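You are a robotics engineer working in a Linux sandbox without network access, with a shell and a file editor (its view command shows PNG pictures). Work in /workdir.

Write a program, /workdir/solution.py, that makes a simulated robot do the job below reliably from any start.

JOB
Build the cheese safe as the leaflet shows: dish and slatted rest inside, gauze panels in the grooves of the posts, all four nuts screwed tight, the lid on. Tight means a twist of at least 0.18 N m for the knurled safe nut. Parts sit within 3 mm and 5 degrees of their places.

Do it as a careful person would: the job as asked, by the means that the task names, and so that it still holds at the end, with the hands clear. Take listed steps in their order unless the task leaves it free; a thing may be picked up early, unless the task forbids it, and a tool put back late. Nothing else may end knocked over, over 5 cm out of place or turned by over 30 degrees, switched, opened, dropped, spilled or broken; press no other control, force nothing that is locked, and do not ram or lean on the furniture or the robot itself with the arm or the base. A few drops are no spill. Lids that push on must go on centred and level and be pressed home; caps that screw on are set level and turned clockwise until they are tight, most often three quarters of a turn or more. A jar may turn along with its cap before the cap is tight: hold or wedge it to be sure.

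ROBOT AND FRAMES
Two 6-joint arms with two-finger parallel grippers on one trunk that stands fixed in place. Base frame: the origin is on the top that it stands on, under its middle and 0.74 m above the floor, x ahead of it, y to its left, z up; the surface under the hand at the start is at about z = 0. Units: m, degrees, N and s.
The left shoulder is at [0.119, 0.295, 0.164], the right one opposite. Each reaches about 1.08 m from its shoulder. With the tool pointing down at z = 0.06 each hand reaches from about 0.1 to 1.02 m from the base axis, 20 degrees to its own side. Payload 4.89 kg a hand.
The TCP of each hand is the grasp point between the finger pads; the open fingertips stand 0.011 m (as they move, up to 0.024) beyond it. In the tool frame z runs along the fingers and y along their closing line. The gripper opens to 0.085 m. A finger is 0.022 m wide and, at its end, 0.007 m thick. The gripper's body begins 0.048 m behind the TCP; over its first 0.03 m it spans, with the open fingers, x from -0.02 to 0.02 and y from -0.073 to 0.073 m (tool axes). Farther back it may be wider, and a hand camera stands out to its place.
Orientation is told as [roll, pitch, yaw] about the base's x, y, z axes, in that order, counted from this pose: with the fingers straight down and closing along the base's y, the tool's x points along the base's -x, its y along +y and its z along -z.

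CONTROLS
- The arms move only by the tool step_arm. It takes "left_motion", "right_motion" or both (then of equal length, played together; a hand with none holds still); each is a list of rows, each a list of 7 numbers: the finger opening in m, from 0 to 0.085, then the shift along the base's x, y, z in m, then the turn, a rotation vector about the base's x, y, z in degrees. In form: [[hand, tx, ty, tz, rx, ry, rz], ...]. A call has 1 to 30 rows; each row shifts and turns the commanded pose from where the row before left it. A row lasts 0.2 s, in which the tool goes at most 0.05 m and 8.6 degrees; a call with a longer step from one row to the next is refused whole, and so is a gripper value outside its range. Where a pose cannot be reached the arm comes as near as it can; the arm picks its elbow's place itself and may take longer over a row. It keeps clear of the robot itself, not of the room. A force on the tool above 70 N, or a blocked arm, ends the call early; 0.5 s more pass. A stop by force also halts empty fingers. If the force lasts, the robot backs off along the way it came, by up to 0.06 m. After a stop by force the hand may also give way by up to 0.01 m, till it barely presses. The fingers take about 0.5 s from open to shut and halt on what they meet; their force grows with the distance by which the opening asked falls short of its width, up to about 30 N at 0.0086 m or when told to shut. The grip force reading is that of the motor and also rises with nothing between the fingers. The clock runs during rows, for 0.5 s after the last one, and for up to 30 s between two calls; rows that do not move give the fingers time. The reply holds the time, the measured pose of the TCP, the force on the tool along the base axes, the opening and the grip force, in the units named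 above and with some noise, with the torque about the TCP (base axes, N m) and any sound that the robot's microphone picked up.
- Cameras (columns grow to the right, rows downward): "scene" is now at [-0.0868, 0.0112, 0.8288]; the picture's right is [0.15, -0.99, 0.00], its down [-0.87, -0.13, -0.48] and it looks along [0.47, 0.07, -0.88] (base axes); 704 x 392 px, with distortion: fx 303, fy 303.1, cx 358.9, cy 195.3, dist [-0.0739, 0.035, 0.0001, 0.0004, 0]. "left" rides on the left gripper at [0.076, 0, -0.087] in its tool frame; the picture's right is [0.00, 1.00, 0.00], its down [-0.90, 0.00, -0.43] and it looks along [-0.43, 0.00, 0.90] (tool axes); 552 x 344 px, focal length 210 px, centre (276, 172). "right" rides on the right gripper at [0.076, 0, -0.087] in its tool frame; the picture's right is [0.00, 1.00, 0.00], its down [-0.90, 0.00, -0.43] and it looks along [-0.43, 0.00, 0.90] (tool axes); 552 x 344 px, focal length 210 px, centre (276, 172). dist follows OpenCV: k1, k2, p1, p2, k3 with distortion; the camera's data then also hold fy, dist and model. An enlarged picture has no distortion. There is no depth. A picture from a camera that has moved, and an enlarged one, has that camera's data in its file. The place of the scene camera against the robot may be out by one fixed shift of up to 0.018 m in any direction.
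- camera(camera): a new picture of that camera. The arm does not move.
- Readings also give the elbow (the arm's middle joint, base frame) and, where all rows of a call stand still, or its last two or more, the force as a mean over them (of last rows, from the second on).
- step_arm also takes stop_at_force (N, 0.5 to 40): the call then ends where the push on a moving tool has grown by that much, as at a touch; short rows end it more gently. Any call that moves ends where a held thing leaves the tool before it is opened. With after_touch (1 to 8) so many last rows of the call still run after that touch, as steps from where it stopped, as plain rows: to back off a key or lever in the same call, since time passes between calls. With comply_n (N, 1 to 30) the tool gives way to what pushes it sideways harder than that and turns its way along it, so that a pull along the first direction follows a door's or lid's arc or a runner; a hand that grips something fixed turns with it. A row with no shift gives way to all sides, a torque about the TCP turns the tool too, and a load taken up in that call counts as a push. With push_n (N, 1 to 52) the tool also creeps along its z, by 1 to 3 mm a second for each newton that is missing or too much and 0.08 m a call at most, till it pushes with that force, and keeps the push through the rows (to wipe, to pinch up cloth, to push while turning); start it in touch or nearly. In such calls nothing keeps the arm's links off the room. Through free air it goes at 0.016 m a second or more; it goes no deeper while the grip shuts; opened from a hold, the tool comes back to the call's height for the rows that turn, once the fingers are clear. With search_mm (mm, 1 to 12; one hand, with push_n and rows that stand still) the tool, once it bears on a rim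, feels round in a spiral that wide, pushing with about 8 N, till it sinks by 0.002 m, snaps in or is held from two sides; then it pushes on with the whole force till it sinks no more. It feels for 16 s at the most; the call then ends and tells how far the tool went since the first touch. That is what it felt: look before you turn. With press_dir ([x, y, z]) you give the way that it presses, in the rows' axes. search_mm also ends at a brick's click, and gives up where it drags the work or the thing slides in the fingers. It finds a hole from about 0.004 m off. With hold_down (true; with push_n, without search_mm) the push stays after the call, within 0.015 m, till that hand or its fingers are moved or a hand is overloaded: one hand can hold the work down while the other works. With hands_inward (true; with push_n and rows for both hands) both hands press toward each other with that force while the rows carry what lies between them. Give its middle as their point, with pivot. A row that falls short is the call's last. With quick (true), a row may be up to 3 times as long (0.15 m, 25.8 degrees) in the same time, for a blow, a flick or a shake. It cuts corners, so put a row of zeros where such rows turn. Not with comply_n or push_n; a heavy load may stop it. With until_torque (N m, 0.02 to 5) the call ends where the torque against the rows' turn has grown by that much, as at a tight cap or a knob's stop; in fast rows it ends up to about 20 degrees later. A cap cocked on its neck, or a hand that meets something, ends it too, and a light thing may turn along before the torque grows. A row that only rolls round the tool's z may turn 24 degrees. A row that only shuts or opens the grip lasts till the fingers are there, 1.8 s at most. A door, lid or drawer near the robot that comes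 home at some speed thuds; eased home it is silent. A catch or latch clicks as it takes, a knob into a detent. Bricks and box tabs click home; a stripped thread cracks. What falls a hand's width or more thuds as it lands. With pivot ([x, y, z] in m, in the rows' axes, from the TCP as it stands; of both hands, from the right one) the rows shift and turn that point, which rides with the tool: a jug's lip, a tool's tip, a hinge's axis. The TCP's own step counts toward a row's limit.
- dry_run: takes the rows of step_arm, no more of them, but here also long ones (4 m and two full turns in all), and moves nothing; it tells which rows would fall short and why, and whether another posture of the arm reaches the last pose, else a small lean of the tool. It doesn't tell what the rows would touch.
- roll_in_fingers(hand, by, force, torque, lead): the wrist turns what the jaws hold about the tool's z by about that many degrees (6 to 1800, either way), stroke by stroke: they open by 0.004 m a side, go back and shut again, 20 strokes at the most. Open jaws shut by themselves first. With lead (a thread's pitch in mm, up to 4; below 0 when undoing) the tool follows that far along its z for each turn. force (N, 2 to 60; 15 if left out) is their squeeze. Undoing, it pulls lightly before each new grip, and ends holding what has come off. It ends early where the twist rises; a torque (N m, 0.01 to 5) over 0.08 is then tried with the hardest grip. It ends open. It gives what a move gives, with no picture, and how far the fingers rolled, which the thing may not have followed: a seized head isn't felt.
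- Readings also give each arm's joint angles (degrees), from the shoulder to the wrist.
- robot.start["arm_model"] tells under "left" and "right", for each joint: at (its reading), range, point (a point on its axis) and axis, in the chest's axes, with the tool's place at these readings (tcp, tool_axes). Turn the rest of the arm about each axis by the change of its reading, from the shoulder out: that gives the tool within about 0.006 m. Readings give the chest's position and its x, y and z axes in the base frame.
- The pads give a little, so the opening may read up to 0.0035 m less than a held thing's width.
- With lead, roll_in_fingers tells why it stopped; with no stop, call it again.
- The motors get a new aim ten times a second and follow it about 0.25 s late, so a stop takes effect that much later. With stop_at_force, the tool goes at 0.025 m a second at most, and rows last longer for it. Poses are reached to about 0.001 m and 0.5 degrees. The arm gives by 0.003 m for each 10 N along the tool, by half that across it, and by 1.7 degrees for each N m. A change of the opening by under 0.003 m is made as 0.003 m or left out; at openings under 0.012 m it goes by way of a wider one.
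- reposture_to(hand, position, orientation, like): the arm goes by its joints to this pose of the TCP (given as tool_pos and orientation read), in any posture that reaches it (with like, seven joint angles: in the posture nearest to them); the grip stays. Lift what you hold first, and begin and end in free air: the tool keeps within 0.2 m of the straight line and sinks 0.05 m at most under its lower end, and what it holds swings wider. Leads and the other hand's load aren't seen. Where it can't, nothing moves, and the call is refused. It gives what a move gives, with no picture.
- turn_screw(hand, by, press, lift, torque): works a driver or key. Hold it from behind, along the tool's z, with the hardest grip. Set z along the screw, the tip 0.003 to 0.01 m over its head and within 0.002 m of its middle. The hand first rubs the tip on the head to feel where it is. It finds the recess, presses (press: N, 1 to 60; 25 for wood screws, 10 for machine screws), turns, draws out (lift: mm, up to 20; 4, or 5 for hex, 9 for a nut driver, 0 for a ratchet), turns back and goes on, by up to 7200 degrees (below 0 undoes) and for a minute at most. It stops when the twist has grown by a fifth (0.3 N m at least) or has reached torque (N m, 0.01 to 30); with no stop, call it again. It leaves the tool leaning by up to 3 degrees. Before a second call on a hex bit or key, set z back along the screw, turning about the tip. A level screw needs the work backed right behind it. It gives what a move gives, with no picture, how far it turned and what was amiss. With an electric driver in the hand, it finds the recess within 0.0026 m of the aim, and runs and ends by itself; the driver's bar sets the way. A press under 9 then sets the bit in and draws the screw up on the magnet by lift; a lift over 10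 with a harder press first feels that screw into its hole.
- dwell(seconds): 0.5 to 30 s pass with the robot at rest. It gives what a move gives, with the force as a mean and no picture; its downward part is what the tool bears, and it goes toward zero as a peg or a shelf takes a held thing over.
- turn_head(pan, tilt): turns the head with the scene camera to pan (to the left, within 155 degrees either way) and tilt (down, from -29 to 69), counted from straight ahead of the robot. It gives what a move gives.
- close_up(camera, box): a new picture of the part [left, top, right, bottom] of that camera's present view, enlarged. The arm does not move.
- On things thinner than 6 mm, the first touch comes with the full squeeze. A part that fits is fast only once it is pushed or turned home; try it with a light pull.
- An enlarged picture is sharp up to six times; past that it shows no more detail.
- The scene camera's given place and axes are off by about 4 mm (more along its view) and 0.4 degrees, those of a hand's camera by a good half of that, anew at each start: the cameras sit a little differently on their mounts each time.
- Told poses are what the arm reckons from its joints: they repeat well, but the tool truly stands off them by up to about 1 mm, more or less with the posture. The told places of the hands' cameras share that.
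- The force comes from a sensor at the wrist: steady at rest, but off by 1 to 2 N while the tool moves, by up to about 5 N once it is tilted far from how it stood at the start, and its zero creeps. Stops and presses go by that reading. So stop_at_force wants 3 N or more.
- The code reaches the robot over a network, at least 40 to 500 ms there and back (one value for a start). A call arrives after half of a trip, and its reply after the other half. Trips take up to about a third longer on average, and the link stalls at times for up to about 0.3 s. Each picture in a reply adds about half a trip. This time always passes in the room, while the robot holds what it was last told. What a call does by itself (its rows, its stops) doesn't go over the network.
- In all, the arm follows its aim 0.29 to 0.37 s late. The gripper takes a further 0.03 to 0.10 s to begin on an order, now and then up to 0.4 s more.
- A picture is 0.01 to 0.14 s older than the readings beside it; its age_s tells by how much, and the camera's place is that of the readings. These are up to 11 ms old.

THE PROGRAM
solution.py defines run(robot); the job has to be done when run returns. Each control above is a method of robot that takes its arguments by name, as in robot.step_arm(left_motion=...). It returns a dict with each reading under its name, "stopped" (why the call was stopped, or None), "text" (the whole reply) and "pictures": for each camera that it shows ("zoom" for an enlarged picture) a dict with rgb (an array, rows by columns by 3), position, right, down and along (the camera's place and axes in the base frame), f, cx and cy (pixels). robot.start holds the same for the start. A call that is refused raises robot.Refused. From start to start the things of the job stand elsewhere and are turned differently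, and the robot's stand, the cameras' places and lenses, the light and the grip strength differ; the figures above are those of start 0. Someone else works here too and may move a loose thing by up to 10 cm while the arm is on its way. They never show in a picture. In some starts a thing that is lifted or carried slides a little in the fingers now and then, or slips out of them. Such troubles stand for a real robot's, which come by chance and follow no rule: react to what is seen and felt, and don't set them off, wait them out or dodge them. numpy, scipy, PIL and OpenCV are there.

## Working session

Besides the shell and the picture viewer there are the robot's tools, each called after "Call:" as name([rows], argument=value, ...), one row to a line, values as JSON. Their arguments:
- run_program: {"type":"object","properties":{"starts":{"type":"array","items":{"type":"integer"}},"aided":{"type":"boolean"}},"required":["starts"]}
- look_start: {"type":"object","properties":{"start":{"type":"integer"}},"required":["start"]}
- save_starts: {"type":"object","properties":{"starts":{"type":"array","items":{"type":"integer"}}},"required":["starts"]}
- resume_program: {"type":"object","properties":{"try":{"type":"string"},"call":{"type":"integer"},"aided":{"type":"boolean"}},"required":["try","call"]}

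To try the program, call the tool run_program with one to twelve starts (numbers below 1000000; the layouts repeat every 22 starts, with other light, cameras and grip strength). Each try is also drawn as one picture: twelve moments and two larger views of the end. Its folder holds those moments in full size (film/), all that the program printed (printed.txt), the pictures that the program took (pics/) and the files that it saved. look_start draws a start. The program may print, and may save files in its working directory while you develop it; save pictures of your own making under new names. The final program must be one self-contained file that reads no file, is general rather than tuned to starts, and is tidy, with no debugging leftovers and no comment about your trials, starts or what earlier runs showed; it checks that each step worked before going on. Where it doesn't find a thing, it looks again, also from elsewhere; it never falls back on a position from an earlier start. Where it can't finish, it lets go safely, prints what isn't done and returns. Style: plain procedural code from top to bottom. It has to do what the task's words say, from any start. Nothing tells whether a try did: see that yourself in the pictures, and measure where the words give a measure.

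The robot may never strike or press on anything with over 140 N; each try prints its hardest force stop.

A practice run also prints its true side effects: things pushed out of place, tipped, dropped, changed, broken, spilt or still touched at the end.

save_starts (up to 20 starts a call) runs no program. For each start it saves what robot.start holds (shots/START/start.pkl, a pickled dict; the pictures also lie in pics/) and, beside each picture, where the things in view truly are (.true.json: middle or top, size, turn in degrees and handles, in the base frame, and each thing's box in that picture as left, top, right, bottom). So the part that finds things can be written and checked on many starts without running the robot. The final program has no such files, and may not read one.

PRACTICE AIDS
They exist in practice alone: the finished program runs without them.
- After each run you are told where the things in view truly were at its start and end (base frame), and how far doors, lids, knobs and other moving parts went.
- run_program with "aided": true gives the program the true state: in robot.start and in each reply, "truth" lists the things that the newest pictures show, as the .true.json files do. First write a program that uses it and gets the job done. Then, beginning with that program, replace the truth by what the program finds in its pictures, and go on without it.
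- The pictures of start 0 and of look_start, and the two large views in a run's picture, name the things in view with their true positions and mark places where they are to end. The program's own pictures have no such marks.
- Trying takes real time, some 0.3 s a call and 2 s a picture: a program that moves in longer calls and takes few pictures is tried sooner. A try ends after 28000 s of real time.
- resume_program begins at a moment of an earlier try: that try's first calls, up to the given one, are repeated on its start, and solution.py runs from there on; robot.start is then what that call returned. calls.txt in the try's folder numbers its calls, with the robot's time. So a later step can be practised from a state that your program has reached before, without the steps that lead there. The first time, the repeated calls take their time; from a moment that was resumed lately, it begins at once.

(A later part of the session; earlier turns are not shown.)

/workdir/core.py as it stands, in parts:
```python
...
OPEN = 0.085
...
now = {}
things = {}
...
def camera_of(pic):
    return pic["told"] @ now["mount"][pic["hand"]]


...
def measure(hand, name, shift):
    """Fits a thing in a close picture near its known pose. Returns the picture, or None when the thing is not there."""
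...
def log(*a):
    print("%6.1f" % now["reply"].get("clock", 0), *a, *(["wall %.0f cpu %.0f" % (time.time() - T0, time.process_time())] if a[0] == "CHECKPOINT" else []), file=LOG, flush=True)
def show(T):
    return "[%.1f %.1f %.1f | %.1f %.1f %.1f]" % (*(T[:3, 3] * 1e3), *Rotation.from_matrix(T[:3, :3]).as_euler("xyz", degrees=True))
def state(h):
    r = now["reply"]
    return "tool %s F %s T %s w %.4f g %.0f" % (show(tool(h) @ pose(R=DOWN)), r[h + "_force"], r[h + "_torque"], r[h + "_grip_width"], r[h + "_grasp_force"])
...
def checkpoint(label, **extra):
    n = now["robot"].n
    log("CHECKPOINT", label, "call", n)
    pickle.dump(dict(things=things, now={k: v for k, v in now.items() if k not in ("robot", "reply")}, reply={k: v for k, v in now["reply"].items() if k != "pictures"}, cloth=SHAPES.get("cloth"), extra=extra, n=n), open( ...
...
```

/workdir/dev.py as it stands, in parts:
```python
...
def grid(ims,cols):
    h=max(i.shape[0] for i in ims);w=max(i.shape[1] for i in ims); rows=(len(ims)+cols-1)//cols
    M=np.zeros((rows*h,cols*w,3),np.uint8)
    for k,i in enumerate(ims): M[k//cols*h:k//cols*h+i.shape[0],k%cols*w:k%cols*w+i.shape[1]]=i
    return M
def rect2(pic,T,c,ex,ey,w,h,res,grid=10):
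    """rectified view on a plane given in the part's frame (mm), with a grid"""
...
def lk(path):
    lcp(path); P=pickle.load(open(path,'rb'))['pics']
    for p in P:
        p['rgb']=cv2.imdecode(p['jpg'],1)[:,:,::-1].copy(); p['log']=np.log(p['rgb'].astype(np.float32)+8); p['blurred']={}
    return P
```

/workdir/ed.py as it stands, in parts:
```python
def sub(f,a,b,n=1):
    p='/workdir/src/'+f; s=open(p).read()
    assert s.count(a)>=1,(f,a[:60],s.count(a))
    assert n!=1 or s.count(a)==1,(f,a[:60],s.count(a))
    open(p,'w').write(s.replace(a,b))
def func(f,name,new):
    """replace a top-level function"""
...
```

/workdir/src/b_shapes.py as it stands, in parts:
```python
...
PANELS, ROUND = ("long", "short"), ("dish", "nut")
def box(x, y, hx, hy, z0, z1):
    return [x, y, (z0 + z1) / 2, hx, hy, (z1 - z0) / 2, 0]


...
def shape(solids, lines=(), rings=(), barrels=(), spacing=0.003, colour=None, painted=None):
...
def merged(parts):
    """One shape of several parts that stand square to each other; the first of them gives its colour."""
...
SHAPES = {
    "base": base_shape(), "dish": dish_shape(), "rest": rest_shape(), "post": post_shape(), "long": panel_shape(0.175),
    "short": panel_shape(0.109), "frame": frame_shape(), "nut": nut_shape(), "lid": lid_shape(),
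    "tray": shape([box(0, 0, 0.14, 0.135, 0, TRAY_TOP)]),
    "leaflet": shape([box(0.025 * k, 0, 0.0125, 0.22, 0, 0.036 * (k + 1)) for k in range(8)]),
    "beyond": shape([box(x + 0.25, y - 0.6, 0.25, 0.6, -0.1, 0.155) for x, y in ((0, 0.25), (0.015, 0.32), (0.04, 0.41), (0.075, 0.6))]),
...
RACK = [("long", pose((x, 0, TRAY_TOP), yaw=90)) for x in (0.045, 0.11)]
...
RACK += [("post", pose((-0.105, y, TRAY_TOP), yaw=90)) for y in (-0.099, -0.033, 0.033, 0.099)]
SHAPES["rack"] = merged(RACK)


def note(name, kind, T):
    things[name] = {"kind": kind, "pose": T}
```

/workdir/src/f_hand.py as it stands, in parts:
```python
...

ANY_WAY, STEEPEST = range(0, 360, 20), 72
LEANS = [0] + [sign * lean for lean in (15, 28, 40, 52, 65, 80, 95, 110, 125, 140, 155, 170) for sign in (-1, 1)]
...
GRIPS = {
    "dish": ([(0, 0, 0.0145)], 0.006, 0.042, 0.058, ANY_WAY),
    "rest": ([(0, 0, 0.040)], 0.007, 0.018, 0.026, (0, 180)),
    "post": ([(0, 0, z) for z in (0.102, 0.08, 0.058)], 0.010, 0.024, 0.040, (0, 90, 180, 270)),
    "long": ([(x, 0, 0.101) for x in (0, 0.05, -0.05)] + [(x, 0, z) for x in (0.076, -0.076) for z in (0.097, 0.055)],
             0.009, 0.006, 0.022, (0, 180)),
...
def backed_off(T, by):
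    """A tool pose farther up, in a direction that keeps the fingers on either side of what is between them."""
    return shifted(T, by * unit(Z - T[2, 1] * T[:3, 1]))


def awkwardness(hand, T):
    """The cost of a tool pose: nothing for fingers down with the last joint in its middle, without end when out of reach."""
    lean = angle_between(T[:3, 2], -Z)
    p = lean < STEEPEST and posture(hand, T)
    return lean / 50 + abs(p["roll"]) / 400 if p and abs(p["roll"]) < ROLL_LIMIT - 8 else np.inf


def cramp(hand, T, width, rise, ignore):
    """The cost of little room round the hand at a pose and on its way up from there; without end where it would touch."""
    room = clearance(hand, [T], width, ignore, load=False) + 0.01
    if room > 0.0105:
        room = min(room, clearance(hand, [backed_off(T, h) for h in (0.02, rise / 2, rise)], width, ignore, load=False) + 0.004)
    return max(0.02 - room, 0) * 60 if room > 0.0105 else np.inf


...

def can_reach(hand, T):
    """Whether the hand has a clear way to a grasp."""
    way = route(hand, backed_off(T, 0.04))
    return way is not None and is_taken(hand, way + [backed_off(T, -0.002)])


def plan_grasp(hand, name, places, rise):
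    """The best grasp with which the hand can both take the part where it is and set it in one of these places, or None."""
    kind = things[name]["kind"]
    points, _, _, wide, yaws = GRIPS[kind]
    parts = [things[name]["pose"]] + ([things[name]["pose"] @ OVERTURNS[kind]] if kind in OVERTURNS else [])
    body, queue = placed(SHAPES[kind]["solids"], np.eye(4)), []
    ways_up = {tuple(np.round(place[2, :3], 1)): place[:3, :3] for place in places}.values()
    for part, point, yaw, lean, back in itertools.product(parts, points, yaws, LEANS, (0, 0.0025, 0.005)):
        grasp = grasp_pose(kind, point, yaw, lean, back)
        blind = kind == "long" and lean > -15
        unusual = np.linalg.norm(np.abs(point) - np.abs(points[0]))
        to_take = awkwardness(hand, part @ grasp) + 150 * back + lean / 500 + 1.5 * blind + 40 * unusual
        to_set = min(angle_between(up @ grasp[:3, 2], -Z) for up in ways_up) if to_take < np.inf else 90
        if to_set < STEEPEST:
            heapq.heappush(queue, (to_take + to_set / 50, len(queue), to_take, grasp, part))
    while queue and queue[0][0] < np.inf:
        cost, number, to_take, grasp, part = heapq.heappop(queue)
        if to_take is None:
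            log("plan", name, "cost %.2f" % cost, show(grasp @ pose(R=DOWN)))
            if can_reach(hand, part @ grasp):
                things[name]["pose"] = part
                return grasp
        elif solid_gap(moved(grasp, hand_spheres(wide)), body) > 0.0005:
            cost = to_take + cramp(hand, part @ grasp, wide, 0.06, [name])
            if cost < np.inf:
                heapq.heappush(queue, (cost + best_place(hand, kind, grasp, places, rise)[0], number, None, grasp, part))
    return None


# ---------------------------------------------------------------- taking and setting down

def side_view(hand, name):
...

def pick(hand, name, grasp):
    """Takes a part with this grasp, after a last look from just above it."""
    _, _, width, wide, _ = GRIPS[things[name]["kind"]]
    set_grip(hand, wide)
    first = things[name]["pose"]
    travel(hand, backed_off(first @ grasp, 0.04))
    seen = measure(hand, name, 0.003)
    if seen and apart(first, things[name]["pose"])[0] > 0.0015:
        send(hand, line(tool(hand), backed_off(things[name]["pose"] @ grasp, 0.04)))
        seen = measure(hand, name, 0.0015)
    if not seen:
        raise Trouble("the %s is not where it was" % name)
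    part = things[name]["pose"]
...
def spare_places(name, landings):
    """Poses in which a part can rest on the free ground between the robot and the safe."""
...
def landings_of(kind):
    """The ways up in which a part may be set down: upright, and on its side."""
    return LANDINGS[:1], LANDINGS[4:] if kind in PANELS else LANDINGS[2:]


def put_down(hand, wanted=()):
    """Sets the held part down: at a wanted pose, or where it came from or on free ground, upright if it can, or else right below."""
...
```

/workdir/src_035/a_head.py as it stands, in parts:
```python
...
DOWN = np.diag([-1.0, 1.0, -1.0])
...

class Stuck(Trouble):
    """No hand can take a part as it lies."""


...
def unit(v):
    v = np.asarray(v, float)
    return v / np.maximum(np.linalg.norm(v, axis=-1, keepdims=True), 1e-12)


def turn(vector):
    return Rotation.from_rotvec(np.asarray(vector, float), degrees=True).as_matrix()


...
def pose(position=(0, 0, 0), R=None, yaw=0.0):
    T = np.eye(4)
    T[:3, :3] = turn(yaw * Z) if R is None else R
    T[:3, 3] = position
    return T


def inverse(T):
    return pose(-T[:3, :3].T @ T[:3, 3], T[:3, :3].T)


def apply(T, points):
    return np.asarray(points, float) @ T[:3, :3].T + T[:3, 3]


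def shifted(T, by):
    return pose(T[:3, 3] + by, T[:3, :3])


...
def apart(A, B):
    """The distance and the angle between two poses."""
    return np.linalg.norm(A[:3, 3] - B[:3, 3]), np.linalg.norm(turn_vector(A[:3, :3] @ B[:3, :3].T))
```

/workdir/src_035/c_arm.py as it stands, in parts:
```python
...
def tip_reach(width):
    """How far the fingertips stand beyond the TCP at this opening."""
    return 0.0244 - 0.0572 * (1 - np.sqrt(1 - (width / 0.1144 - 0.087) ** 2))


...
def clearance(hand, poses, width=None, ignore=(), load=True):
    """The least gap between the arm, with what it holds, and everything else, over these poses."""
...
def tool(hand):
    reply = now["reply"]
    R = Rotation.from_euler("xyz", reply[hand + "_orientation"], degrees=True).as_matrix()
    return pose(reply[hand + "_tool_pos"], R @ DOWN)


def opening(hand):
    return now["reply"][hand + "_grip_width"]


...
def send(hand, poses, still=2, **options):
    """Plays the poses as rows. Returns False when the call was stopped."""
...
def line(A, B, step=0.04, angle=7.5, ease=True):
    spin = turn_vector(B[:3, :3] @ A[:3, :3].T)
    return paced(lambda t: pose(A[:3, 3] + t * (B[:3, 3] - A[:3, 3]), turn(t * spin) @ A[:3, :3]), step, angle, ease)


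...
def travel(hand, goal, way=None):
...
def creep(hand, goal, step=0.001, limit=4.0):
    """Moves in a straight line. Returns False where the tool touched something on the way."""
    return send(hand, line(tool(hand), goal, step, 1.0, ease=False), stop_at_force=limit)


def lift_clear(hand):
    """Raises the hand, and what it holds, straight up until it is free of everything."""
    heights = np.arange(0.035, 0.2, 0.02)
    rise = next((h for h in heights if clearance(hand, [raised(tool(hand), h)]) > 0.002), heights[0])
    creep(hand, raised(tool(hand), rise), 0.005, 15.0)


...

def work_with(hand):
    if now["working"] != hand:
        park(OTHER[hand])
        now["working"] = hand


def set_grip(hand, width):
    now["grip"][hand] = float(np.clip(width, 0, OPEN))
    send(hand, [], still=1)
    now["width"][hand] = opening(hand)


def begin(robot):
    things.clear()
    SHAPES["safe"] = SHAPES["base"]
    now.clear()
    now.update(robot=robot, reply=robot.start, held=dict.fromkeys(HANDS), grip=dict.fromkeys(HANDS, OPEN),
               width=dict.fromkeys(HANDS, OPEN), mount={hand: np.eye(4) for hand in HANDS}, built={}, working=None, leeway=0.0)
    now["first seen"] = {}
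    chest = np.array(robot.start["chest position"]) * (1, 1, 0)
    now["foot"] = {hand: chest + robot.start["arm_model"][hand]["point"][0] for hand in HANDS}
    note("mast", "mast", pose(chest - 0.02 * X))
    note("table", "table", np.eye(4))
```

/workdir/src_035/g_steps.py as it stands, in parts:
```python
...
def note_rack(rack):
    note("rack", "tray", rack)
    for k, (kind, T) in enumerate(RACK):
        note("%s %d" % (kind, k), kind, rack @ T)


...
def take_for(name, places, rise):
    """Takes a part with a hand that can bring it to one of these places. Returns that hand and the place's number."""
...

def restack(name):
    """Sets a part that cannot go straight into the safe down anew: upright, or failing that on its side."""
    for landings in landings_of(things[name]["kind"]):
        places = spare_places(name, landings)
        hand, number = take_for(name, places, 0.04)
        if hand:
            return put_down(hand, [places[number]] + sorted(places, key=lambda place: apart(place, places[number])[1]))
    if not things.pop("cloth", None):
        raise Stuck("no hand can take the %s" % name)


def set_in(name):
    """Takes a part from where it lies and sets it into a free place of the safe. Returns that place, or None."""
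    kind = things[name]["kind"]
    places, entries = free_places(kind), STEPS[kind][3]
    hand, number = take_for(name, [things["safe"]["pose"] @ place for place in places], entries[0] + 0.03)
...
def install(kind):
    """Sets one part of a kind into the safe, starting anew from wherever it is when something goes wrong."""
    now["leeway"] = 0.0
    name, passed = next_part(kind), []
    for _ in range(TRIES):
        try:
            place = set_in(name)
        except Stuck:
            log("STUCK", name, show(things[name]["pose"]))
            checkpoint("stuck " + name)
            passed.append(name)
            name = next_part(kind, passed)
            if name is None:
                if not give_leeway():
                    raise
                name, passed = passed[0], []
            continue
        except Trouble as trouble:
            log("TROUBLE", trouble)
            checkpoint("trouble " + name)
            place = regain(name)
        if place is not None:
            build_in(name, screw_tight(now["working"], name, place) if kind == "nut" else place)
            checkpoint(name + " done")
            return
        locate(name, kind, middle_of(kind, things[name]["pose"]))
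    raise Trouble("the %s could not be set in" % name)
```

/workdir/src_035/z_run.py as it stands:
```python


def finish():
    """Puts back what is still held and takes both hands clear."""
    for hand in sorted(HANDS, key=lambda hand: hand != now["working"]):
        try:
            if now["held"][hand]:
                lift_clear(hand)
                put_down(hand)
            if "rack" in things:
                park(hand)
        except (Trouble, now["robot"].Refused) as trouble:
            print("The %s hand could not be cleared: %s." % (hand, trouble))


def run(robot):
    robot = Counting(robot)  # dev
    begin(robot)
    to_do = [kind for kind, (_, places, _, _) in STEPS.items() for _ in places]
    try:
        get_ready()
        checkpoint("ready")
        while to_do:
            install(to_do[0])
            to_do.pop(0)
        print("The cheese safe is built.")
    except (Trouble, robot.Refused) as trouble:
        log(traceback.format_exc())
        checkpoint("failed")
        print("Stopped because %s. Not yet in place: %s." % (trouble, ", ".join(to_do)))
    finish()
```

```bash
cd /workdir && python3 - <<'E'
from ed import *
sub('f_hand.py','''    _, _, width, wide, _ = GRIPS[things[name]["kind"]]
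    set_grip(hand, wide)
    first''','''    _, _, width, wide, _ = GRIPS[things[name]["kind"]]
    first''')
sub('g_steps.py','''        work_with(hand)
        grasp = plan_grasp''','''        work_with(hand)
        set_grip(hand, GRIPS[kind][3])
        grasp = plan_grasp''')
sub('c_arm.py','''    now["grip"][hand] = float(np.clip(width, 0, OPEN))
    send(hand, [], still=1)
''','''    now["grip"][hand] = float(np.clip(width, 0, OPEN))
    send(hand, [], still=1)
''')
E
./build.sh src/z_run.py; for s in 177 179 222 233 234 235 236 238 239 240 241; do echo == $s; grep -E "SLIP|DROPPED|LOCATED|LOST|stuck|FAKE|GAVE" runs/035_start$s/log.txt | grep -v kept | cut -c1-140 | head -14; done
```

```text
== 177
 510.4 DROPPED short 3 [411.9 158.4 163.1 | 0.3 -0.4 1.8]
 537.0 LOCATED short 3 [0.424 0.178 0.02 ] tilt 79 TRUE [([0.424, 0.179, 0.02], -154.0, 78)]
 573.3 LOCATED short 3 [0.423 0.178 0.021] tilt 79 TRUE [([0.424, 0.179, 0.02], -154.0, 78)]
 590.5 CHECKPOINT stuck short 3 call 310 wall 4014 cpu 61
 602.0 CHECKPOINT stuck short 3 call 322 wall 4063 cpu 62
 613.7 CHECKPOINT stuck short 3 call 334 wall 4110 cpu 63
 613.7 GAVE UP short no hand can take the short 3
 634.2 DROPPED short 2 [302.4 318.9 166.5 | 1.3 0.5 90.7]
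 660.9 LOCATED short 2 [0.248 0.319 0.022] tilt 86 TRUE [([0.248, 0.32, 0.022], -90.0, 91)]
 678.5 CHECKPOINT stuck short 2 call 374 wall 4415 cpu 77
 690.2 CHECKPOINT stuck short 2 call 386 wall 4465 cpu 78
 701.8 CHECKPOINT stuck short 2 call 398 wall 4518 cpu 79
 701.8 GAVE UP short no hand can take the short 2
== 179
 549.8 DROPPED short 3 [349.4 459.1 97.2 | 0.3 -0.3 90.2]
 582.2 LOCATED short 3 [0.412 0.46  0.021] tilt 85 TRUE [([0.412, 0.459, 0.021], -90.0, 95)]
 620.8 LOCATED short 3 [0.412 0.46  0.021] tilt 85 TRUE [([0.412, 0.459, 0.021], -90.0, 95)]
 637.3 CHECKPOINT stuck short 3 call 311 wall 4205 cpu 58
 650.4 CHECKPOINT stuck short 3 call 323 wall 4257 cpu 59
 663.4 CHECKPOINT stuck short 3 call 335 wall 4308 cpu 60
 663.4 GAVE UP short no hand can take the short 3
 687.4 DROPPED short 2 [404.4 186.9 141.9 | 0.3 0.0 18.6]
 715.1 LOCATED short 2 [0.409 0.18  0.021] tilt 76 TRUE [([0.409, 0.18, 0.021], -156.0, 75)]
 733.0 CHECKPOINT stuck short 2 call 375 wall 4644 cpu 74
 746.0 CHECKPOINT stuck short 2 call 387 wall 4697 cpu 75
 759.1 CHECKPOINT stuck short 2 call 399 wall 4758 cpu 76
 759.1 GAVE UP short no hand can take the short 2
== 222
 503.1 DROPPED short 3 [309.8 557.0 88.7 | -0.1 -0.3 89.8]
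 532.7 LOCATED short 3 [0.266 0.557 0.055] tilt 49 TRUE [([0.266, 0.557, 0.054], -90.0, 49)]
 576.8 LOCATED short 3 [0.266 0.556 0.054] tilt 49 TRUE [([0.266, 0.557, 0.054], -90.0, 49)]
 596.6 CHECKPOINT stuck short 3 call 308 wall 3992 cpu 66
 613.0 CHECKPOINT stuck short 3 call 320 wall 4067 cpu 71
 659.6 LOCATED short 3 [0.289 0.588 0.023] tilt 89 TRUE [([0.288, 0.589, 0.023], -89.0, 90)]
 675.1 CHECKPOINT stuck short 3 call 357 wall 4353 cpu 85
 675.1 GAVE UP short no hand can take the short 3
 697.0 DROPPED short 2 [305.8 421.9 134.6 | -2.0 0.1 90.5]
 725.8 LOCATED short 2 [0.249 0.421 0.023] tilt 89 TRUE [([0.248, 0.421, 0.022], -89.0, 91)]
 741.7 CHECKPOINT stuck short 2 call 397 wall 4678 cpu 97
 754.0 CHECKPOINT stuck short 2 call 409 wall 4731 cpu 99
 766.1 CHECKPOINT stuck short 2 call 421 wall 4785 cpu 100
 766.1 GAVE UP short no hand can take the short 2
== 233
 249.6 SLIP short 2 tool [402.8 277.9 279.0 | 0.7 -0.2 12.6] F [0.8, -0.2, 0.7] T [0.02, 0.13, -0.01] w 0.0000 g 23 stopped in row 16 (left 
 274.4 DROPPED short 3 [308.7 554.4 109.9 | -0.6 -0.0 89.7]
 299.9 LOCATED short 3 [0.266 0.554 0.055] tilt 50 TRUE [([0.266, 0.554, 0.054], -90.0, 49)]
 340.4 LOCATED short 3 [0.266 0.554 0.054] tilt 50 TRUE [([0.266, 0.554, 0.054], -90.0, 49)]
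 360.4 CHECKPOINT stuck short 3 call 186 wall 2624 cpu 56
 376.3 CHECKPOINT stuck short 3 call 198 wall 2694 cpu 62
 421.5 LOCATED short 3 [0.266 0.554 0.054] tilt 49 TRUE [([0.266, 0.554, 0.054], -90.0, 49)]
 471.2 LOCATED short 3 [0.266 0.554 0.054] tilt 49 TRUE [([0.266, 0.554, 0.054], -90.0, 49)]
 522.0 LOCATED short 3 [0.266 0.554 0.054] tilt 50 TRUE [([0.266, 0.554, 0.054], -90.0, 49)]
 570.4 LOCATED short 3 [0.266 0.554 0.054] tilt 50 TRUE [([0.266, 0.554, 0.054], -90.0, 49)]
 619.9 LOCATED short 3 [0.266 0.554 0.054] tilt 49 TRUE [([0.266, 0.554, 0.054], -90.0, 49)]
 665.8 LOCATED short 3 [0.266 0.554 0.054] tilt 50 TRUE [([0.266, 0.554, 0.054], -90.0, 49)]
 712.9 LOCATED short 3 [0.266 0.554 0.054] tilt 50 TRUE [([0.266, 0.554, 0.054], -90.0, 49)]
 759.4 LOCATED short 3 [0.266 0.554 0.055] tilt 50 TRUE [([0.266, 0.554, 0.054], -90.0, 49)]
== 234
 513.3 DROPPED short 3 [301.5 554.8 117.4 | 1.6 -0.5 89.9]
 571.8 LOCATED short 3 [0.341 0.554 0.057] tilt 46 TRUE [([0.342, 0.554, 0.057], -90.0, 45)]
 643.3 LOCATED short 3 [0.24  0.05  0.054] tilt 90 TRUE [([0.24, 0.05, 0.055], 135.0, 0)]
 677.4 FAKE DONE short
 698.6 DROPPED long 1 [429.8 485.2 131.8 | 2.7 -0.4 89.8]
 724.4 LOCATED long 1 [0.48  0.487 0.041] tilt 71 TRUE [([0.479, 0.487, 0.041], -86.0, 70)]
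 757.1 LOCATED long 1 [0.48  0.487 0.042] tilt 71 TRUE [([0.479, 0.487, 0.041], -86.0, 70)]
 772.3 CHECKPOINT stuck long 1 call 406 wall 5211 cpu 102
 784.4 CHECKPOINT stuck long 1 call 418 wall 5264 cpu 104
 796.5 CHECKPOINT stuck long 1 call 430 wall 5317 cpu 106
 796.5 GAVE UP long no hand can take the long 1
== 235
 526.8 DROPPED short 3 [359.4 359.5 54.1 | 0.4 -0.0 90.2]
 555.1 LOCATED short 3 [0.355 0.355 0.062] tilt 0 TRUE [([0.356, 0.355, 0.063], -90.0, 0)]
 582.3 FAKE DONE short
 603.4 DROPPED short 2 [345.9 221.7 92.4 | 0.1 0.1 90.1]
 631.6 LOCATED short 2 [0.285 0.222 0.021] tilt 90 TRUE [([0.285, 0.221, 0.021], -90.0, 90)]
 670.1 LOCATED short 2 [0.284 0.222 0.021] tilt 89 TRUE [([0.285, 0.221, 0.021], -90.0, 90)]
 686.9 CHECKPOINT stuck short 2 call 351 wall 4722 cpu 66
 699.4 CHECKPOINT stuck short 2 call 363 wall 4784 cpu 67
 712.0 CHECKPOINT stuck short 2 call 375 wall 4840 cpu 69
 712.0 GAVE UP short no hand can take the short 2
== 236
 477.3 DROPPED short 3 [366.7 402.5 66.4 | -2.1 0.3 90.0]
 502.6 LOCATED short 3 [0.343 0.404 0.023] tilt 88 TRUE [([0.342, 0.404, 0.023], -90.0, 92)]
 534.2 LOCATED short 3 [0.342 0.404 0.024] tilt 87 TRUE [([0.342, 0.404, 0.023], -90.0, 92)]
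 548.4 CHECKPOINT stuck short 3 call 317 wall 4121 cpu 55
 558.3 CHECKPOINT stuck short 3 call 329 wall 4171 cpu 57
 568.2 CHECKPOINT stuck short 3 call 341 wall 4222 cpu 58
 568.2 GAVE UP short no hand can take the short 3
 588.3 DROPPED short 2 [353.6 265.1 146.8 | 1.3 -0.1 89.8]
 611.1 LOCATED short 2 [0.355 0.266 0.063] tilt 0 TRUE [([0.355, 0.266, 0.063], -90.0, 0)]
 639.0 FAKE DONE short
== 238
 571.5 DROPPED short 3 [355.1 506.2 148.9 | -0.0 0.1 90.0]
 606.6 LOCATED short 3 [0.355 0.506 0.062] tilt 0 TRUE [([0.355, 0.506, 0.063], -90.0, 0)]
 635.6 FAKE DONE short
 681.2 LOCATED short 2 [0.35  0.368 0.062] tilt 7 TRUE [([0.349, 0.368, 0.063], -90.0, 7)]
 705.9 DROPPED short 2 [406.2 207.5 203.0 | 0.4 0.1 -175.6]
 747.3 LOCATED short 2 [0.365 0.322 0.021] tilt 86 TRUE [([0.365, 0.322, 0.021], 115.0, 86)]
 785.6 LOCATED short 2 [0.365 0.322 0.021] tilt 86 TRUE [([0.365, 0.322, 0.021], 115.0, 86)]
 802.5 CHECKPOINT stuck short 2 call 391 wall 5518 cpu 73
 815.9 CHECKPOINT stuck short 2 call 403 wall 5564 cpu 74
 829.2 CHECKPOINT stuck short 2 call 415 wall 5609 cpu 75
 829.2 GAVE UP short no hand can take the short 2
== 239
 524.1 DROPPED short 3 [303.5 349.9 83.7 | -0.4 -0.0 89.8]
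 554.1 LOCATED short 3 [0.304 0.352 0.061] tilt 0 TRUE [([0.305, 0.353, 0.063], -90.0, 0)]
 575.8 SLIP short 3 tool [305.1 352.1 155.7 | 2.3 -0.2 89.7] F [-0.3, -0.2, -0.4] T [0.02, -0.05, -0.02] w 0.0000 g 30 stopped in row 8 (lef
 604.1 LOCATED short 3 [0.303 0.35  0.061] tilt 0 TRUE [([0.303, 0.35, 0.063], -90.0, 0)]
 635.0 FAKE DONE short
 655.6 DROPPED short 2 [308.9 213.4 162.1 | -0.4 -0.2 90.0]
 685.0 LOCATED short 2 [0.25  0.213 0.022] tilt 89 TRUE [([0.25, 0.213, 0.022], -90.0, 91)]
 704.2 CHECKPOINT stuck short 2 call 357 wall 4539 cpu 70
 716.7 CHECKPOINT stuck short 2 call 369 wall 4593 cpu 72
 729.3 CHECKPOINT stuck short 2 call 381 wall 4646 cpu 73
 729.3 GAVE UP short no hand can take the short 2
== 240
 564.5 DROPPED short 3 [302.2 452.5 146.9 | -0.3 0.3 89.8]
 593.0 LOCATED short 3 [0.298 0.452 0.062] tilt 6 TRUE [([0.299, 0.452, 0.063], -90.0, 7)]
 630.4 FAKE DONE short
 653.1 DROPPED long 1 [450.6 385.1 147.7 | -1.4 -0.1 90.0]
 681.5 LOCATED long 1 [0.501 0.385 0.035] tilt 63 TRUE [([0.501, 0.385, 0.035], -92.0, 63)]
 720.9 LOCATED long 1 [0.501 0.385 0.035] tilt 63 TRUE [([0.501, 0.385, 0.035], -92.0, 63)]
 739.8 CHECKPOINT stuck long 1 call 360 wall 5304 cpu 71
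 756.3 CHECKPOINT stuck long 1 call 372 wall 5375 cpu 76
 772.2 CHECKPOINT stuck long 1 call 384 wall 5446 cpu 80
 772.2 GAVE UP long no hand can take the long 1
== 241
 464.4 DROPPED short 3 [260.4 400.5 117.6 | 0.6 0.1 90.3]
 489.1 LOCATED short 3 [0.223 0.403 0.061] tilt 38 TRUE [([0.224, 0.403, 0.061], -90.0, 37)]
 530.1 LOCATED short 3 [0.223 0.403 0.061] tilt 38 TRUE [([0.224, 0.403, 0.061], -90.0, 37)]
 549.1 CHECKPOINT stuck short 3 call 311 wall 4050 cpu 65
 564.2 CHECKPOINT stuck short 3 call 323 wall 4124 cpu 71
 615.0 LOCATED short 3 [0.226 0.416 0.06 ] tilt 36 TRUE [([0.226, 0.417, 0.061], -90.0, 37)]
 704.9 LOCATED short 3 [0.178 0.103 0.053] tilt 90 TRUE [([0.178, 0.103, 0.054], -45.0, 90)]
 741.1 FAKE DONE short
```

```bash
cd /workdir && cat > t30.py <<'E'
import sys,glob
from dev import *
from core import *
ims=[]
for s in (177,179,222,234,235,236,238,239,240):
    fs=[f for f in sorted(glob.glob(f'runs/035_start{s}/k_*')) if 'stuck' not in f]
    f=fs[-1]; P=lk(f)
    im=P[0]['rgb'][:,:,::-1].copy(); cv2.putText(im,f[14:17]+f[19:23],(3,14),0,.5,(255,255,255)); ims.append(im)
cv2.imwrite('v/a.png',grid(ims,3))
E
python3 t30.py
```

```text
(no output)
```

View /workdir/v/a.png

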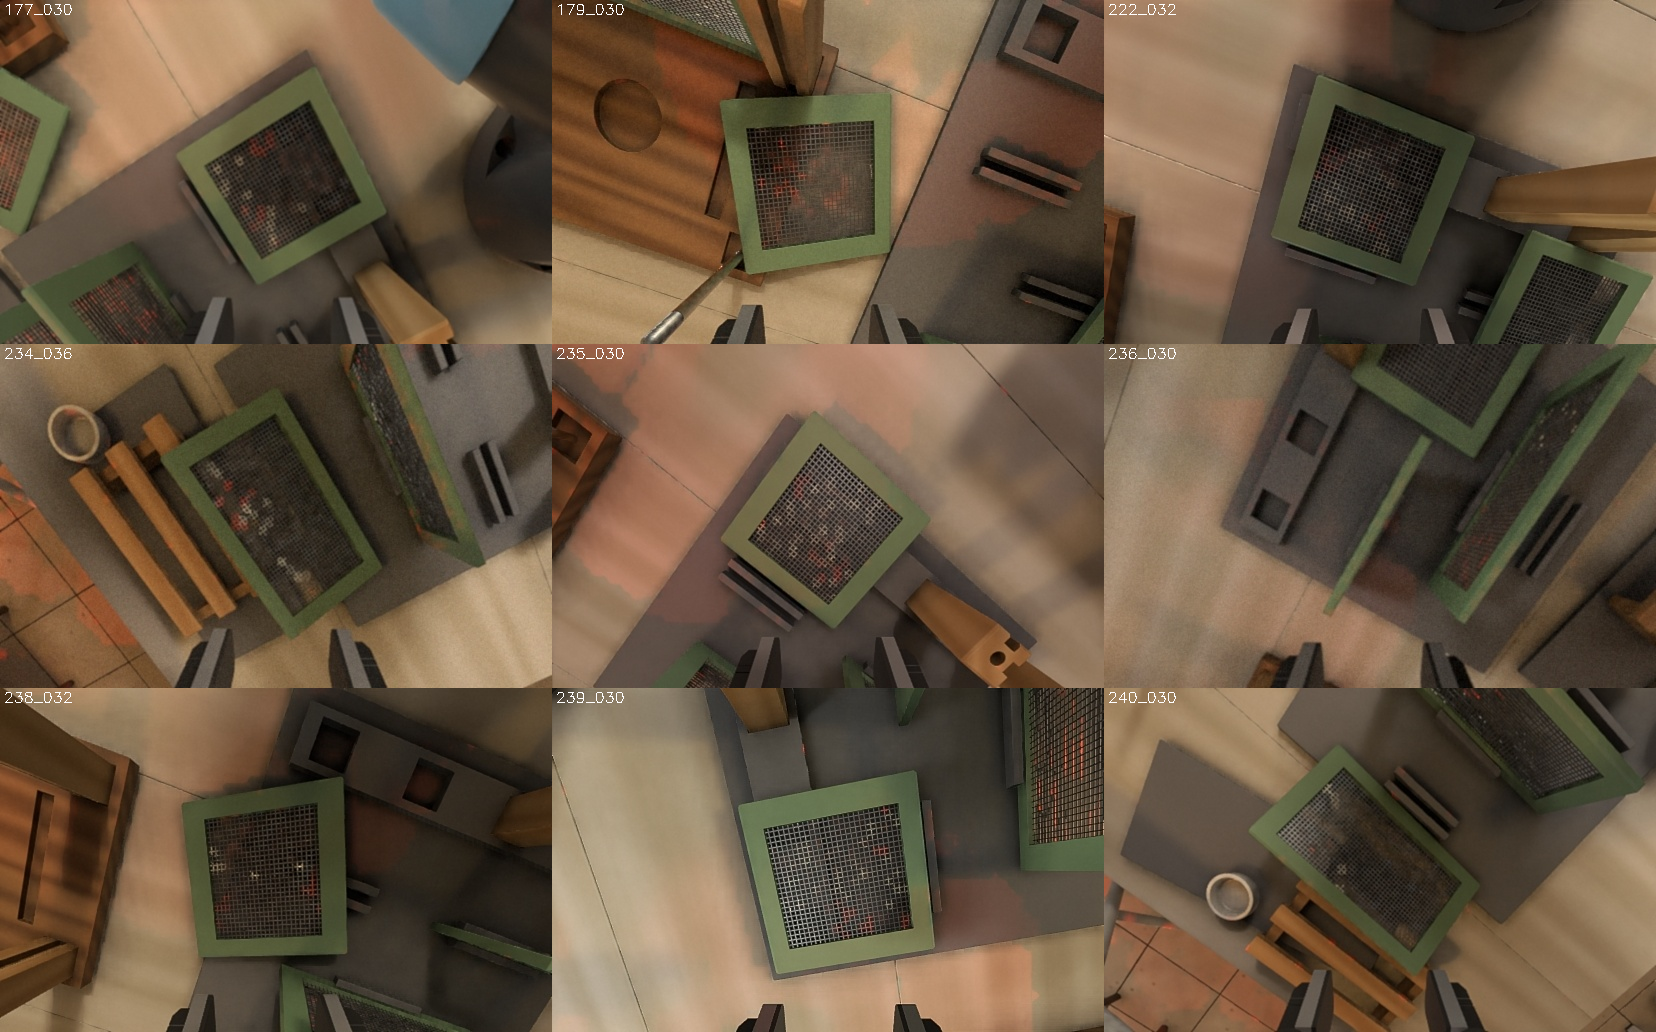

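```bash
cd /workdir && cat > t31.py <<'E'
import sys,glob
from dev import *
from core import *
ims=[]
for f,i in (('runs/035_start236/k_030_short2.pkl',0),('runs/035_start238/k_031_short2.pkl',0)):
    f=glob.glob(f[:-11]+'*')[0]
    P=lk(f); R=things['rack']['pose']; print(show(R),[show(camera_of(p)) for p in P])
    im=rect2(P[i],R,(0,0,18),(1,0,0),(0,-1,0),320,300,0.4,10); im=np.uint8(255*(im/255.)**0.6); ims.append(im)
cv2.imwrite('v/a.png',grid(ims,2))
E
python3 t31.py
```

```text
[379.4 334.7 -0.2 | -0.0 0.3 -0.1] ['[350.3 270.3 300.0 | 164.4 -0.2 30.0]', '[282.3 326.2 281.4 | 142.5 0.2 50.0]']
[380.7 435.6 0.1 | 0.1 -0.1 -0.2] ['[360.0 314.7 361.5 | 164.5 -0.1 130.3]', '[241.4 274.2 334.1 | 142.5 -0.5 110.0]']
```

View /workdir/v/a.png

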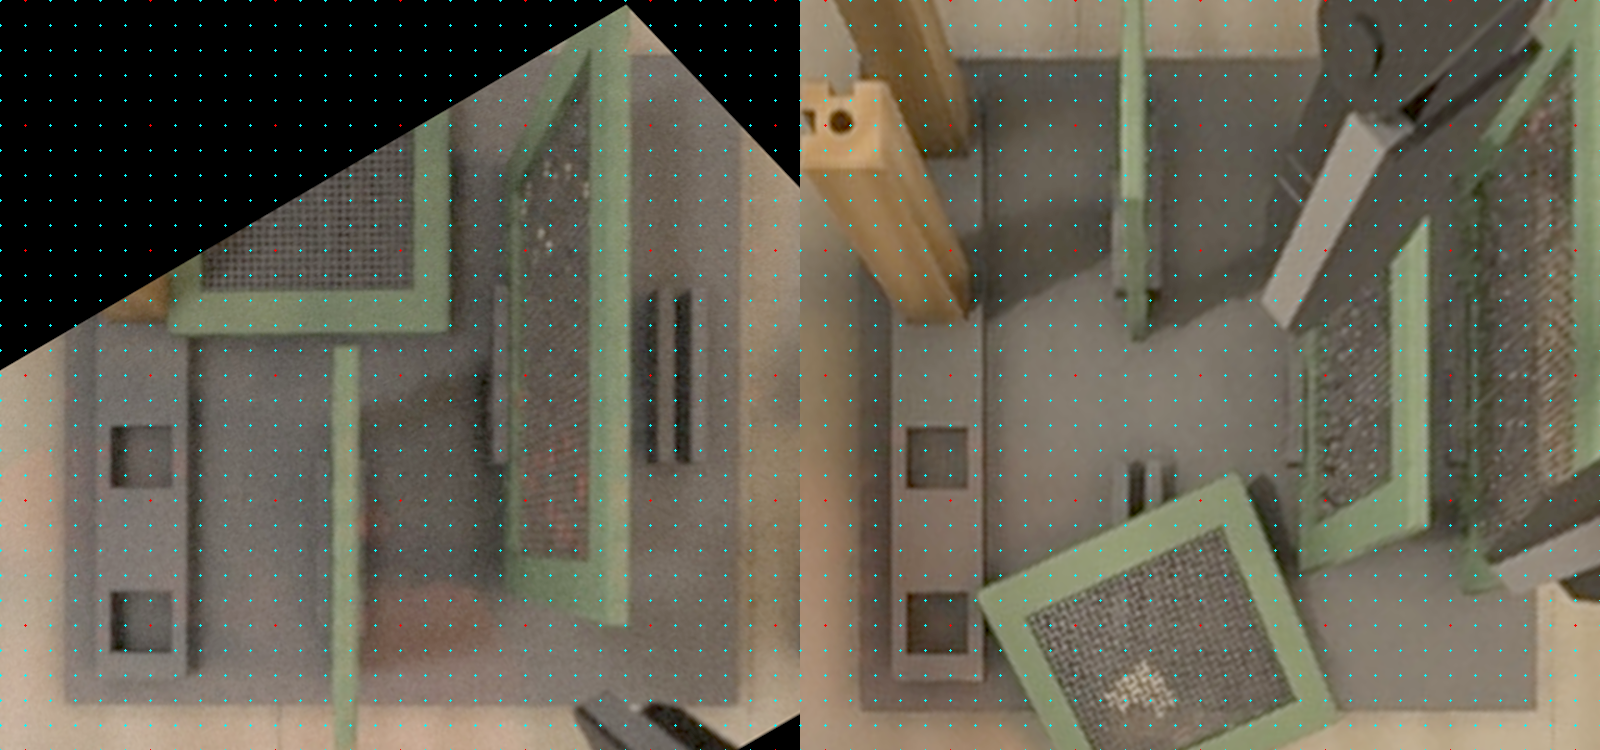

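```bash
cd /workdir
python3 - <<'E'
from ed import *
sub('b_shapes.py','''SHAPES["rack"] = merged(RACK)
''','''SHAPES["rack"] = merged(RACK)
SHAPES["stand"] = shape([*SHAPES["tray"]["solids"]]
                        + [box(T[0, 3] + x, T[1, 3], 0.003, 0.035, 0, 0.018) for _, T in RACK[:4] for x in (-0.0066, 0.0066)]
                        + [box(-0.105 + x, 0, 0.0027, 0.122, 0, 0.02) for x in (-0.0153, 0.0153)]
                        + [box(-0.105, y, 0.018, 0.02, 0, 0.02) for y in (-0.066, 0, 0.066)])
''')
sub('g_steps.py','note("rack", "tray", rack)','note("rack", "stand", rack)')
func('f_hand.py','pick','''def reach_for(hand, name, grasp):
    """Brings the open fingers to a pose at a part, after a last look from just above it."""
    first = things[name]["pose"]
    travel(hand, backed_off(first @ grasp, 0.04))
    seen = measure(hand, name, 0.003)
    if seen and apart(first, things[name]["pose"])[0] > 0.0015:
        send(hand, line(tool(hand), backed_off(things[name]["pose"] @ grasp, 0.04)))
        seen = measure(hand, name, 0.0015)
    if not seen:
        raise Missed("the %s is not where it was" % name)
    goal = things[name]["pose"] @ grasp
    send(hand, line(tool(hand), backed_off(goal, 0.036)), still=1)
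    if not creep(hand, goal, 0.003, 5.0):
        send(hand, [backed_off(tool(hand), 0.0012)])
    log("at grasp", name, show(inverse(goal) @ tool(hand)), state(hand))
    if apart(tool(hand), goal)[0] > 0.0045:
        send(hand, line(tool(hand), backed_off(goal, 0.04), 0.01))
        raise Missed("the fingers did not get round the %s" % name)


def take_up(hand, name, grasp):
    """Shuts the fingers on the part that lies between them and lifts it."""
    _, _, width, wide, _ = GRIPS[things[name]["kind"]]
    set_grip(hand, 0.0)
    log("closed", state(hand))
    if abs(opening(hand) + 0.0008 - width) > 0.0028:
        set_grip(hand, wide)
        send(hand, line(tool(hand), backed_off(tool(hand), 0.04), 0.01))
        raise Missed("the fingers did not get hold of the %s" % name)
    between = inverse(tool(hand)) @ things[name]["pose"]
    between[1, 3] -= apply(between, grasp[:3, 3])[1]
    now["held"][hand] = {"name": name, "pose": between, "width": width, "from": things[name]["pose"], "misses": 0}
    lift_clear(hand)


def scoop(hand, name):
    """Slips a finger under the edge of a fallen panel, tips the panel up and takes it. Returns False where there is no way."""
    set_grip(hand, SCOOP_OPENING)
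    plan = plan_scoop(hand, name)
    if plan is None:
        return False
    grasp, beside, under, lift = plan
    reach_for(hand, name, beside)
    under = shifted(tool(hand), things[name]["pose"][:3, :3] @ (under - beside)[:3, 3])
    send(hand, line(tool(hand), under, 0.003, ease=False) + line(under, shifted(under, lift), 0.005), still=1, stop_at_force=8.0)
    log("scooped", state(hand))
    things[name]["pose"] = tool(hand) @ inverse(grasp)
    take_up(hand, name, grasp)
    return True
''')
sub('f_hand.py','''# ---------------------------------------------------------------- taking and setting down
''','''def plan_scoop(hand, name):
    """The best way to get a finger under a fallen panel's edge, or None.

    It is the grasp, the tool's poses beside and under the edge, all in the part's axes, and the shift that tips the panel up.
    """
    part, half = things[name]["pose"], SHAPES[things[name]["kind"]]["solids"][0, 3:6]
    up, options = np.copysign(Y, part[2, 1]), []
    for inward, share, pitch, roll, depth in itertools.product((Z, -Z, X, -X), (0, 0.3, -0.3, 0.6, -0.6), (35, 45, 55), (1, -1), (0.014, 0.009, 0.006)):
        along, ahead = np.cross(up, inward), part[:3, :3] @ inward
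        edge, angle = (Z + share * along - inward) * half, pitch + np.degrees(np.arcsin(ahead[2]))
        grasp = pose(edge + (depth - tip_reach(2 * half[1])) * inward, np.c_[roll * along, roll * up, inward])
        under = pose(edge - up * half + 0.0015 * inward, turn(angle * along)) @ shifted(grasp, SCOOP_OPENING / 2 * up - edge)
        beside = shifted(under, -(depth * np.cos(np.radians(angle)) + 0.005) * inward)
        lift = 2 * abs(inward @ half) * (ahead - (part @ under)[:3, 2]) + 0.012 * unit(ahead * (1, 1, 0)) - 0.004 * Z
        cost = awkwardness(hand, part @ under) + angle / 25 - 100 * depth + abs(share) + 12 * abs(inward[0]) * half[0] + whim()
        if 10 < angle < 60 and cost < np.inf:
            options.append((cost, len(options), grasp, beside, under, lift))
    for cost, _, grasp, beside, under, lift in sorted(options):
        way = [shifted(part @ under, t * lift) for t in (0, 0.5, 1)]
        if clearance(hand, way, ignore=[name]) > 0.0005 and cramp(hand, part @ beside, None, 0.06, [name]) < np.inf and can_reach(hand, part @ beside):
            log("scoop plan", name, "cost %.2f" % cost, show(grasp), "under", show(part @ under @ pose(R=DOWN)), "lift", np.round(lift, 3))
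            return grasp, beside, under, lift
    return None


# ---------------------------------------------------------------- taking and setting down
''')
sub('f_hand.py','ANY_WAY, STEEPEST = range(0, 360, 20), 72','ANY_WAY, STEEPEST, SCOOP_OPENING = range(0, 360, 20), 72, 0.03')
sub('f_hand.py','''def can_reach(''','''def whim():
    """A chance cost that grows with each miss, so that a grasp which has failed is not tried for ever."""
    return now["missed"] * now["chance"].random()


def can_reach(''')
sub('f_hand.py','1.5 * blind + 40 * unusual','1.5 * blind + 40 * unusual + whim()')
sub('a_head.py','''class Stuck(''','''class Missed(Trouble):
    """The fingers did not get a part."""


class Stuck(''')
sub('c_arm.py','''    now["first seen"] = {}
''','''    now.update({"first seen": {}, "missed": 0, "chance": np.random.default_rng(0)})
''')
sub('g_steps.py','''            pick(hand, name, grasp)
''','''            reach_for(hand, name, grasp)
            take_up(hand, name, grasp)
''')
func('g_steps.py','restack','''def restack(name):
    """Sets a part that cannot go straight into the safe down anew: upright, or failing that on its side."""
    kind = things[name]["kind"]
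    for landings in landings_of(kind):
        places = spare_places(name, landings)
        hand, number = take_for(name, places, 0.04)
        if hand:
            return put_down(hand, [places[number]] + sorted(places, key=lambda place: apart(place, places[number])[1]))
    for hand in HANDS if kind in PANELS else ():
        work_with(hand)
        if scoop(hand, name):
            return put_down(hand)
    if not things.pop("cloth", None):
        raise Stuck("no hand can take the %s" % name)
''')
sub('g_steps.py','''    now["leeway"] = 0.0
''','''    now.update(leeway=0.0, missed=0)
''')
sub('g_steps.py','''            checkpoint("trouble " + name)
''','''            checkpoint("trouble " + name)
            now["missed"] += isinstance(trouble, Missed)
''')
E
grep -n "def put_down" -A18 src/f_hand.py
```

```text
232:def put_down(hand, wanted=()):
233-    """Sets the held part down: at a wanted pose, or where it came from or on free ground, upright if it can, or else right below."""
234-    held = now["held"][hand]
235-    spare = [place for landings in landings_of(things[held["name"]]["kind"]) for place in spare_places(held["name"], landings)]
236-    for place in [*wanted, *sorted([held["from"]] + spare, key=lambda place: tilt_of(place) > 5), None]:
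237-        if place is None:
238-            creep(hand, raised(tool(hand), -tool(hand)[2, 3]), 0.004, 4.0)
239-            break
240-        goal = place @ inverse(held["pose"])
241-        way = clearance(hand, [raised(goal, 0.03)]) > 0 and (route(hand, raised(goal, 0.03)) or detour(hand, raised(goal, 0.03)))
242-        if way:
243-            travel(hand, raised(goal, 0.03), way)
244-            creep(hand, raised(goal, -0.004), 0.003, 4.0)
245-            break
246-    let_go(hand)
247-
248-
249-# ---------------------------------------------------------------- setting a part into the safe
250-
```

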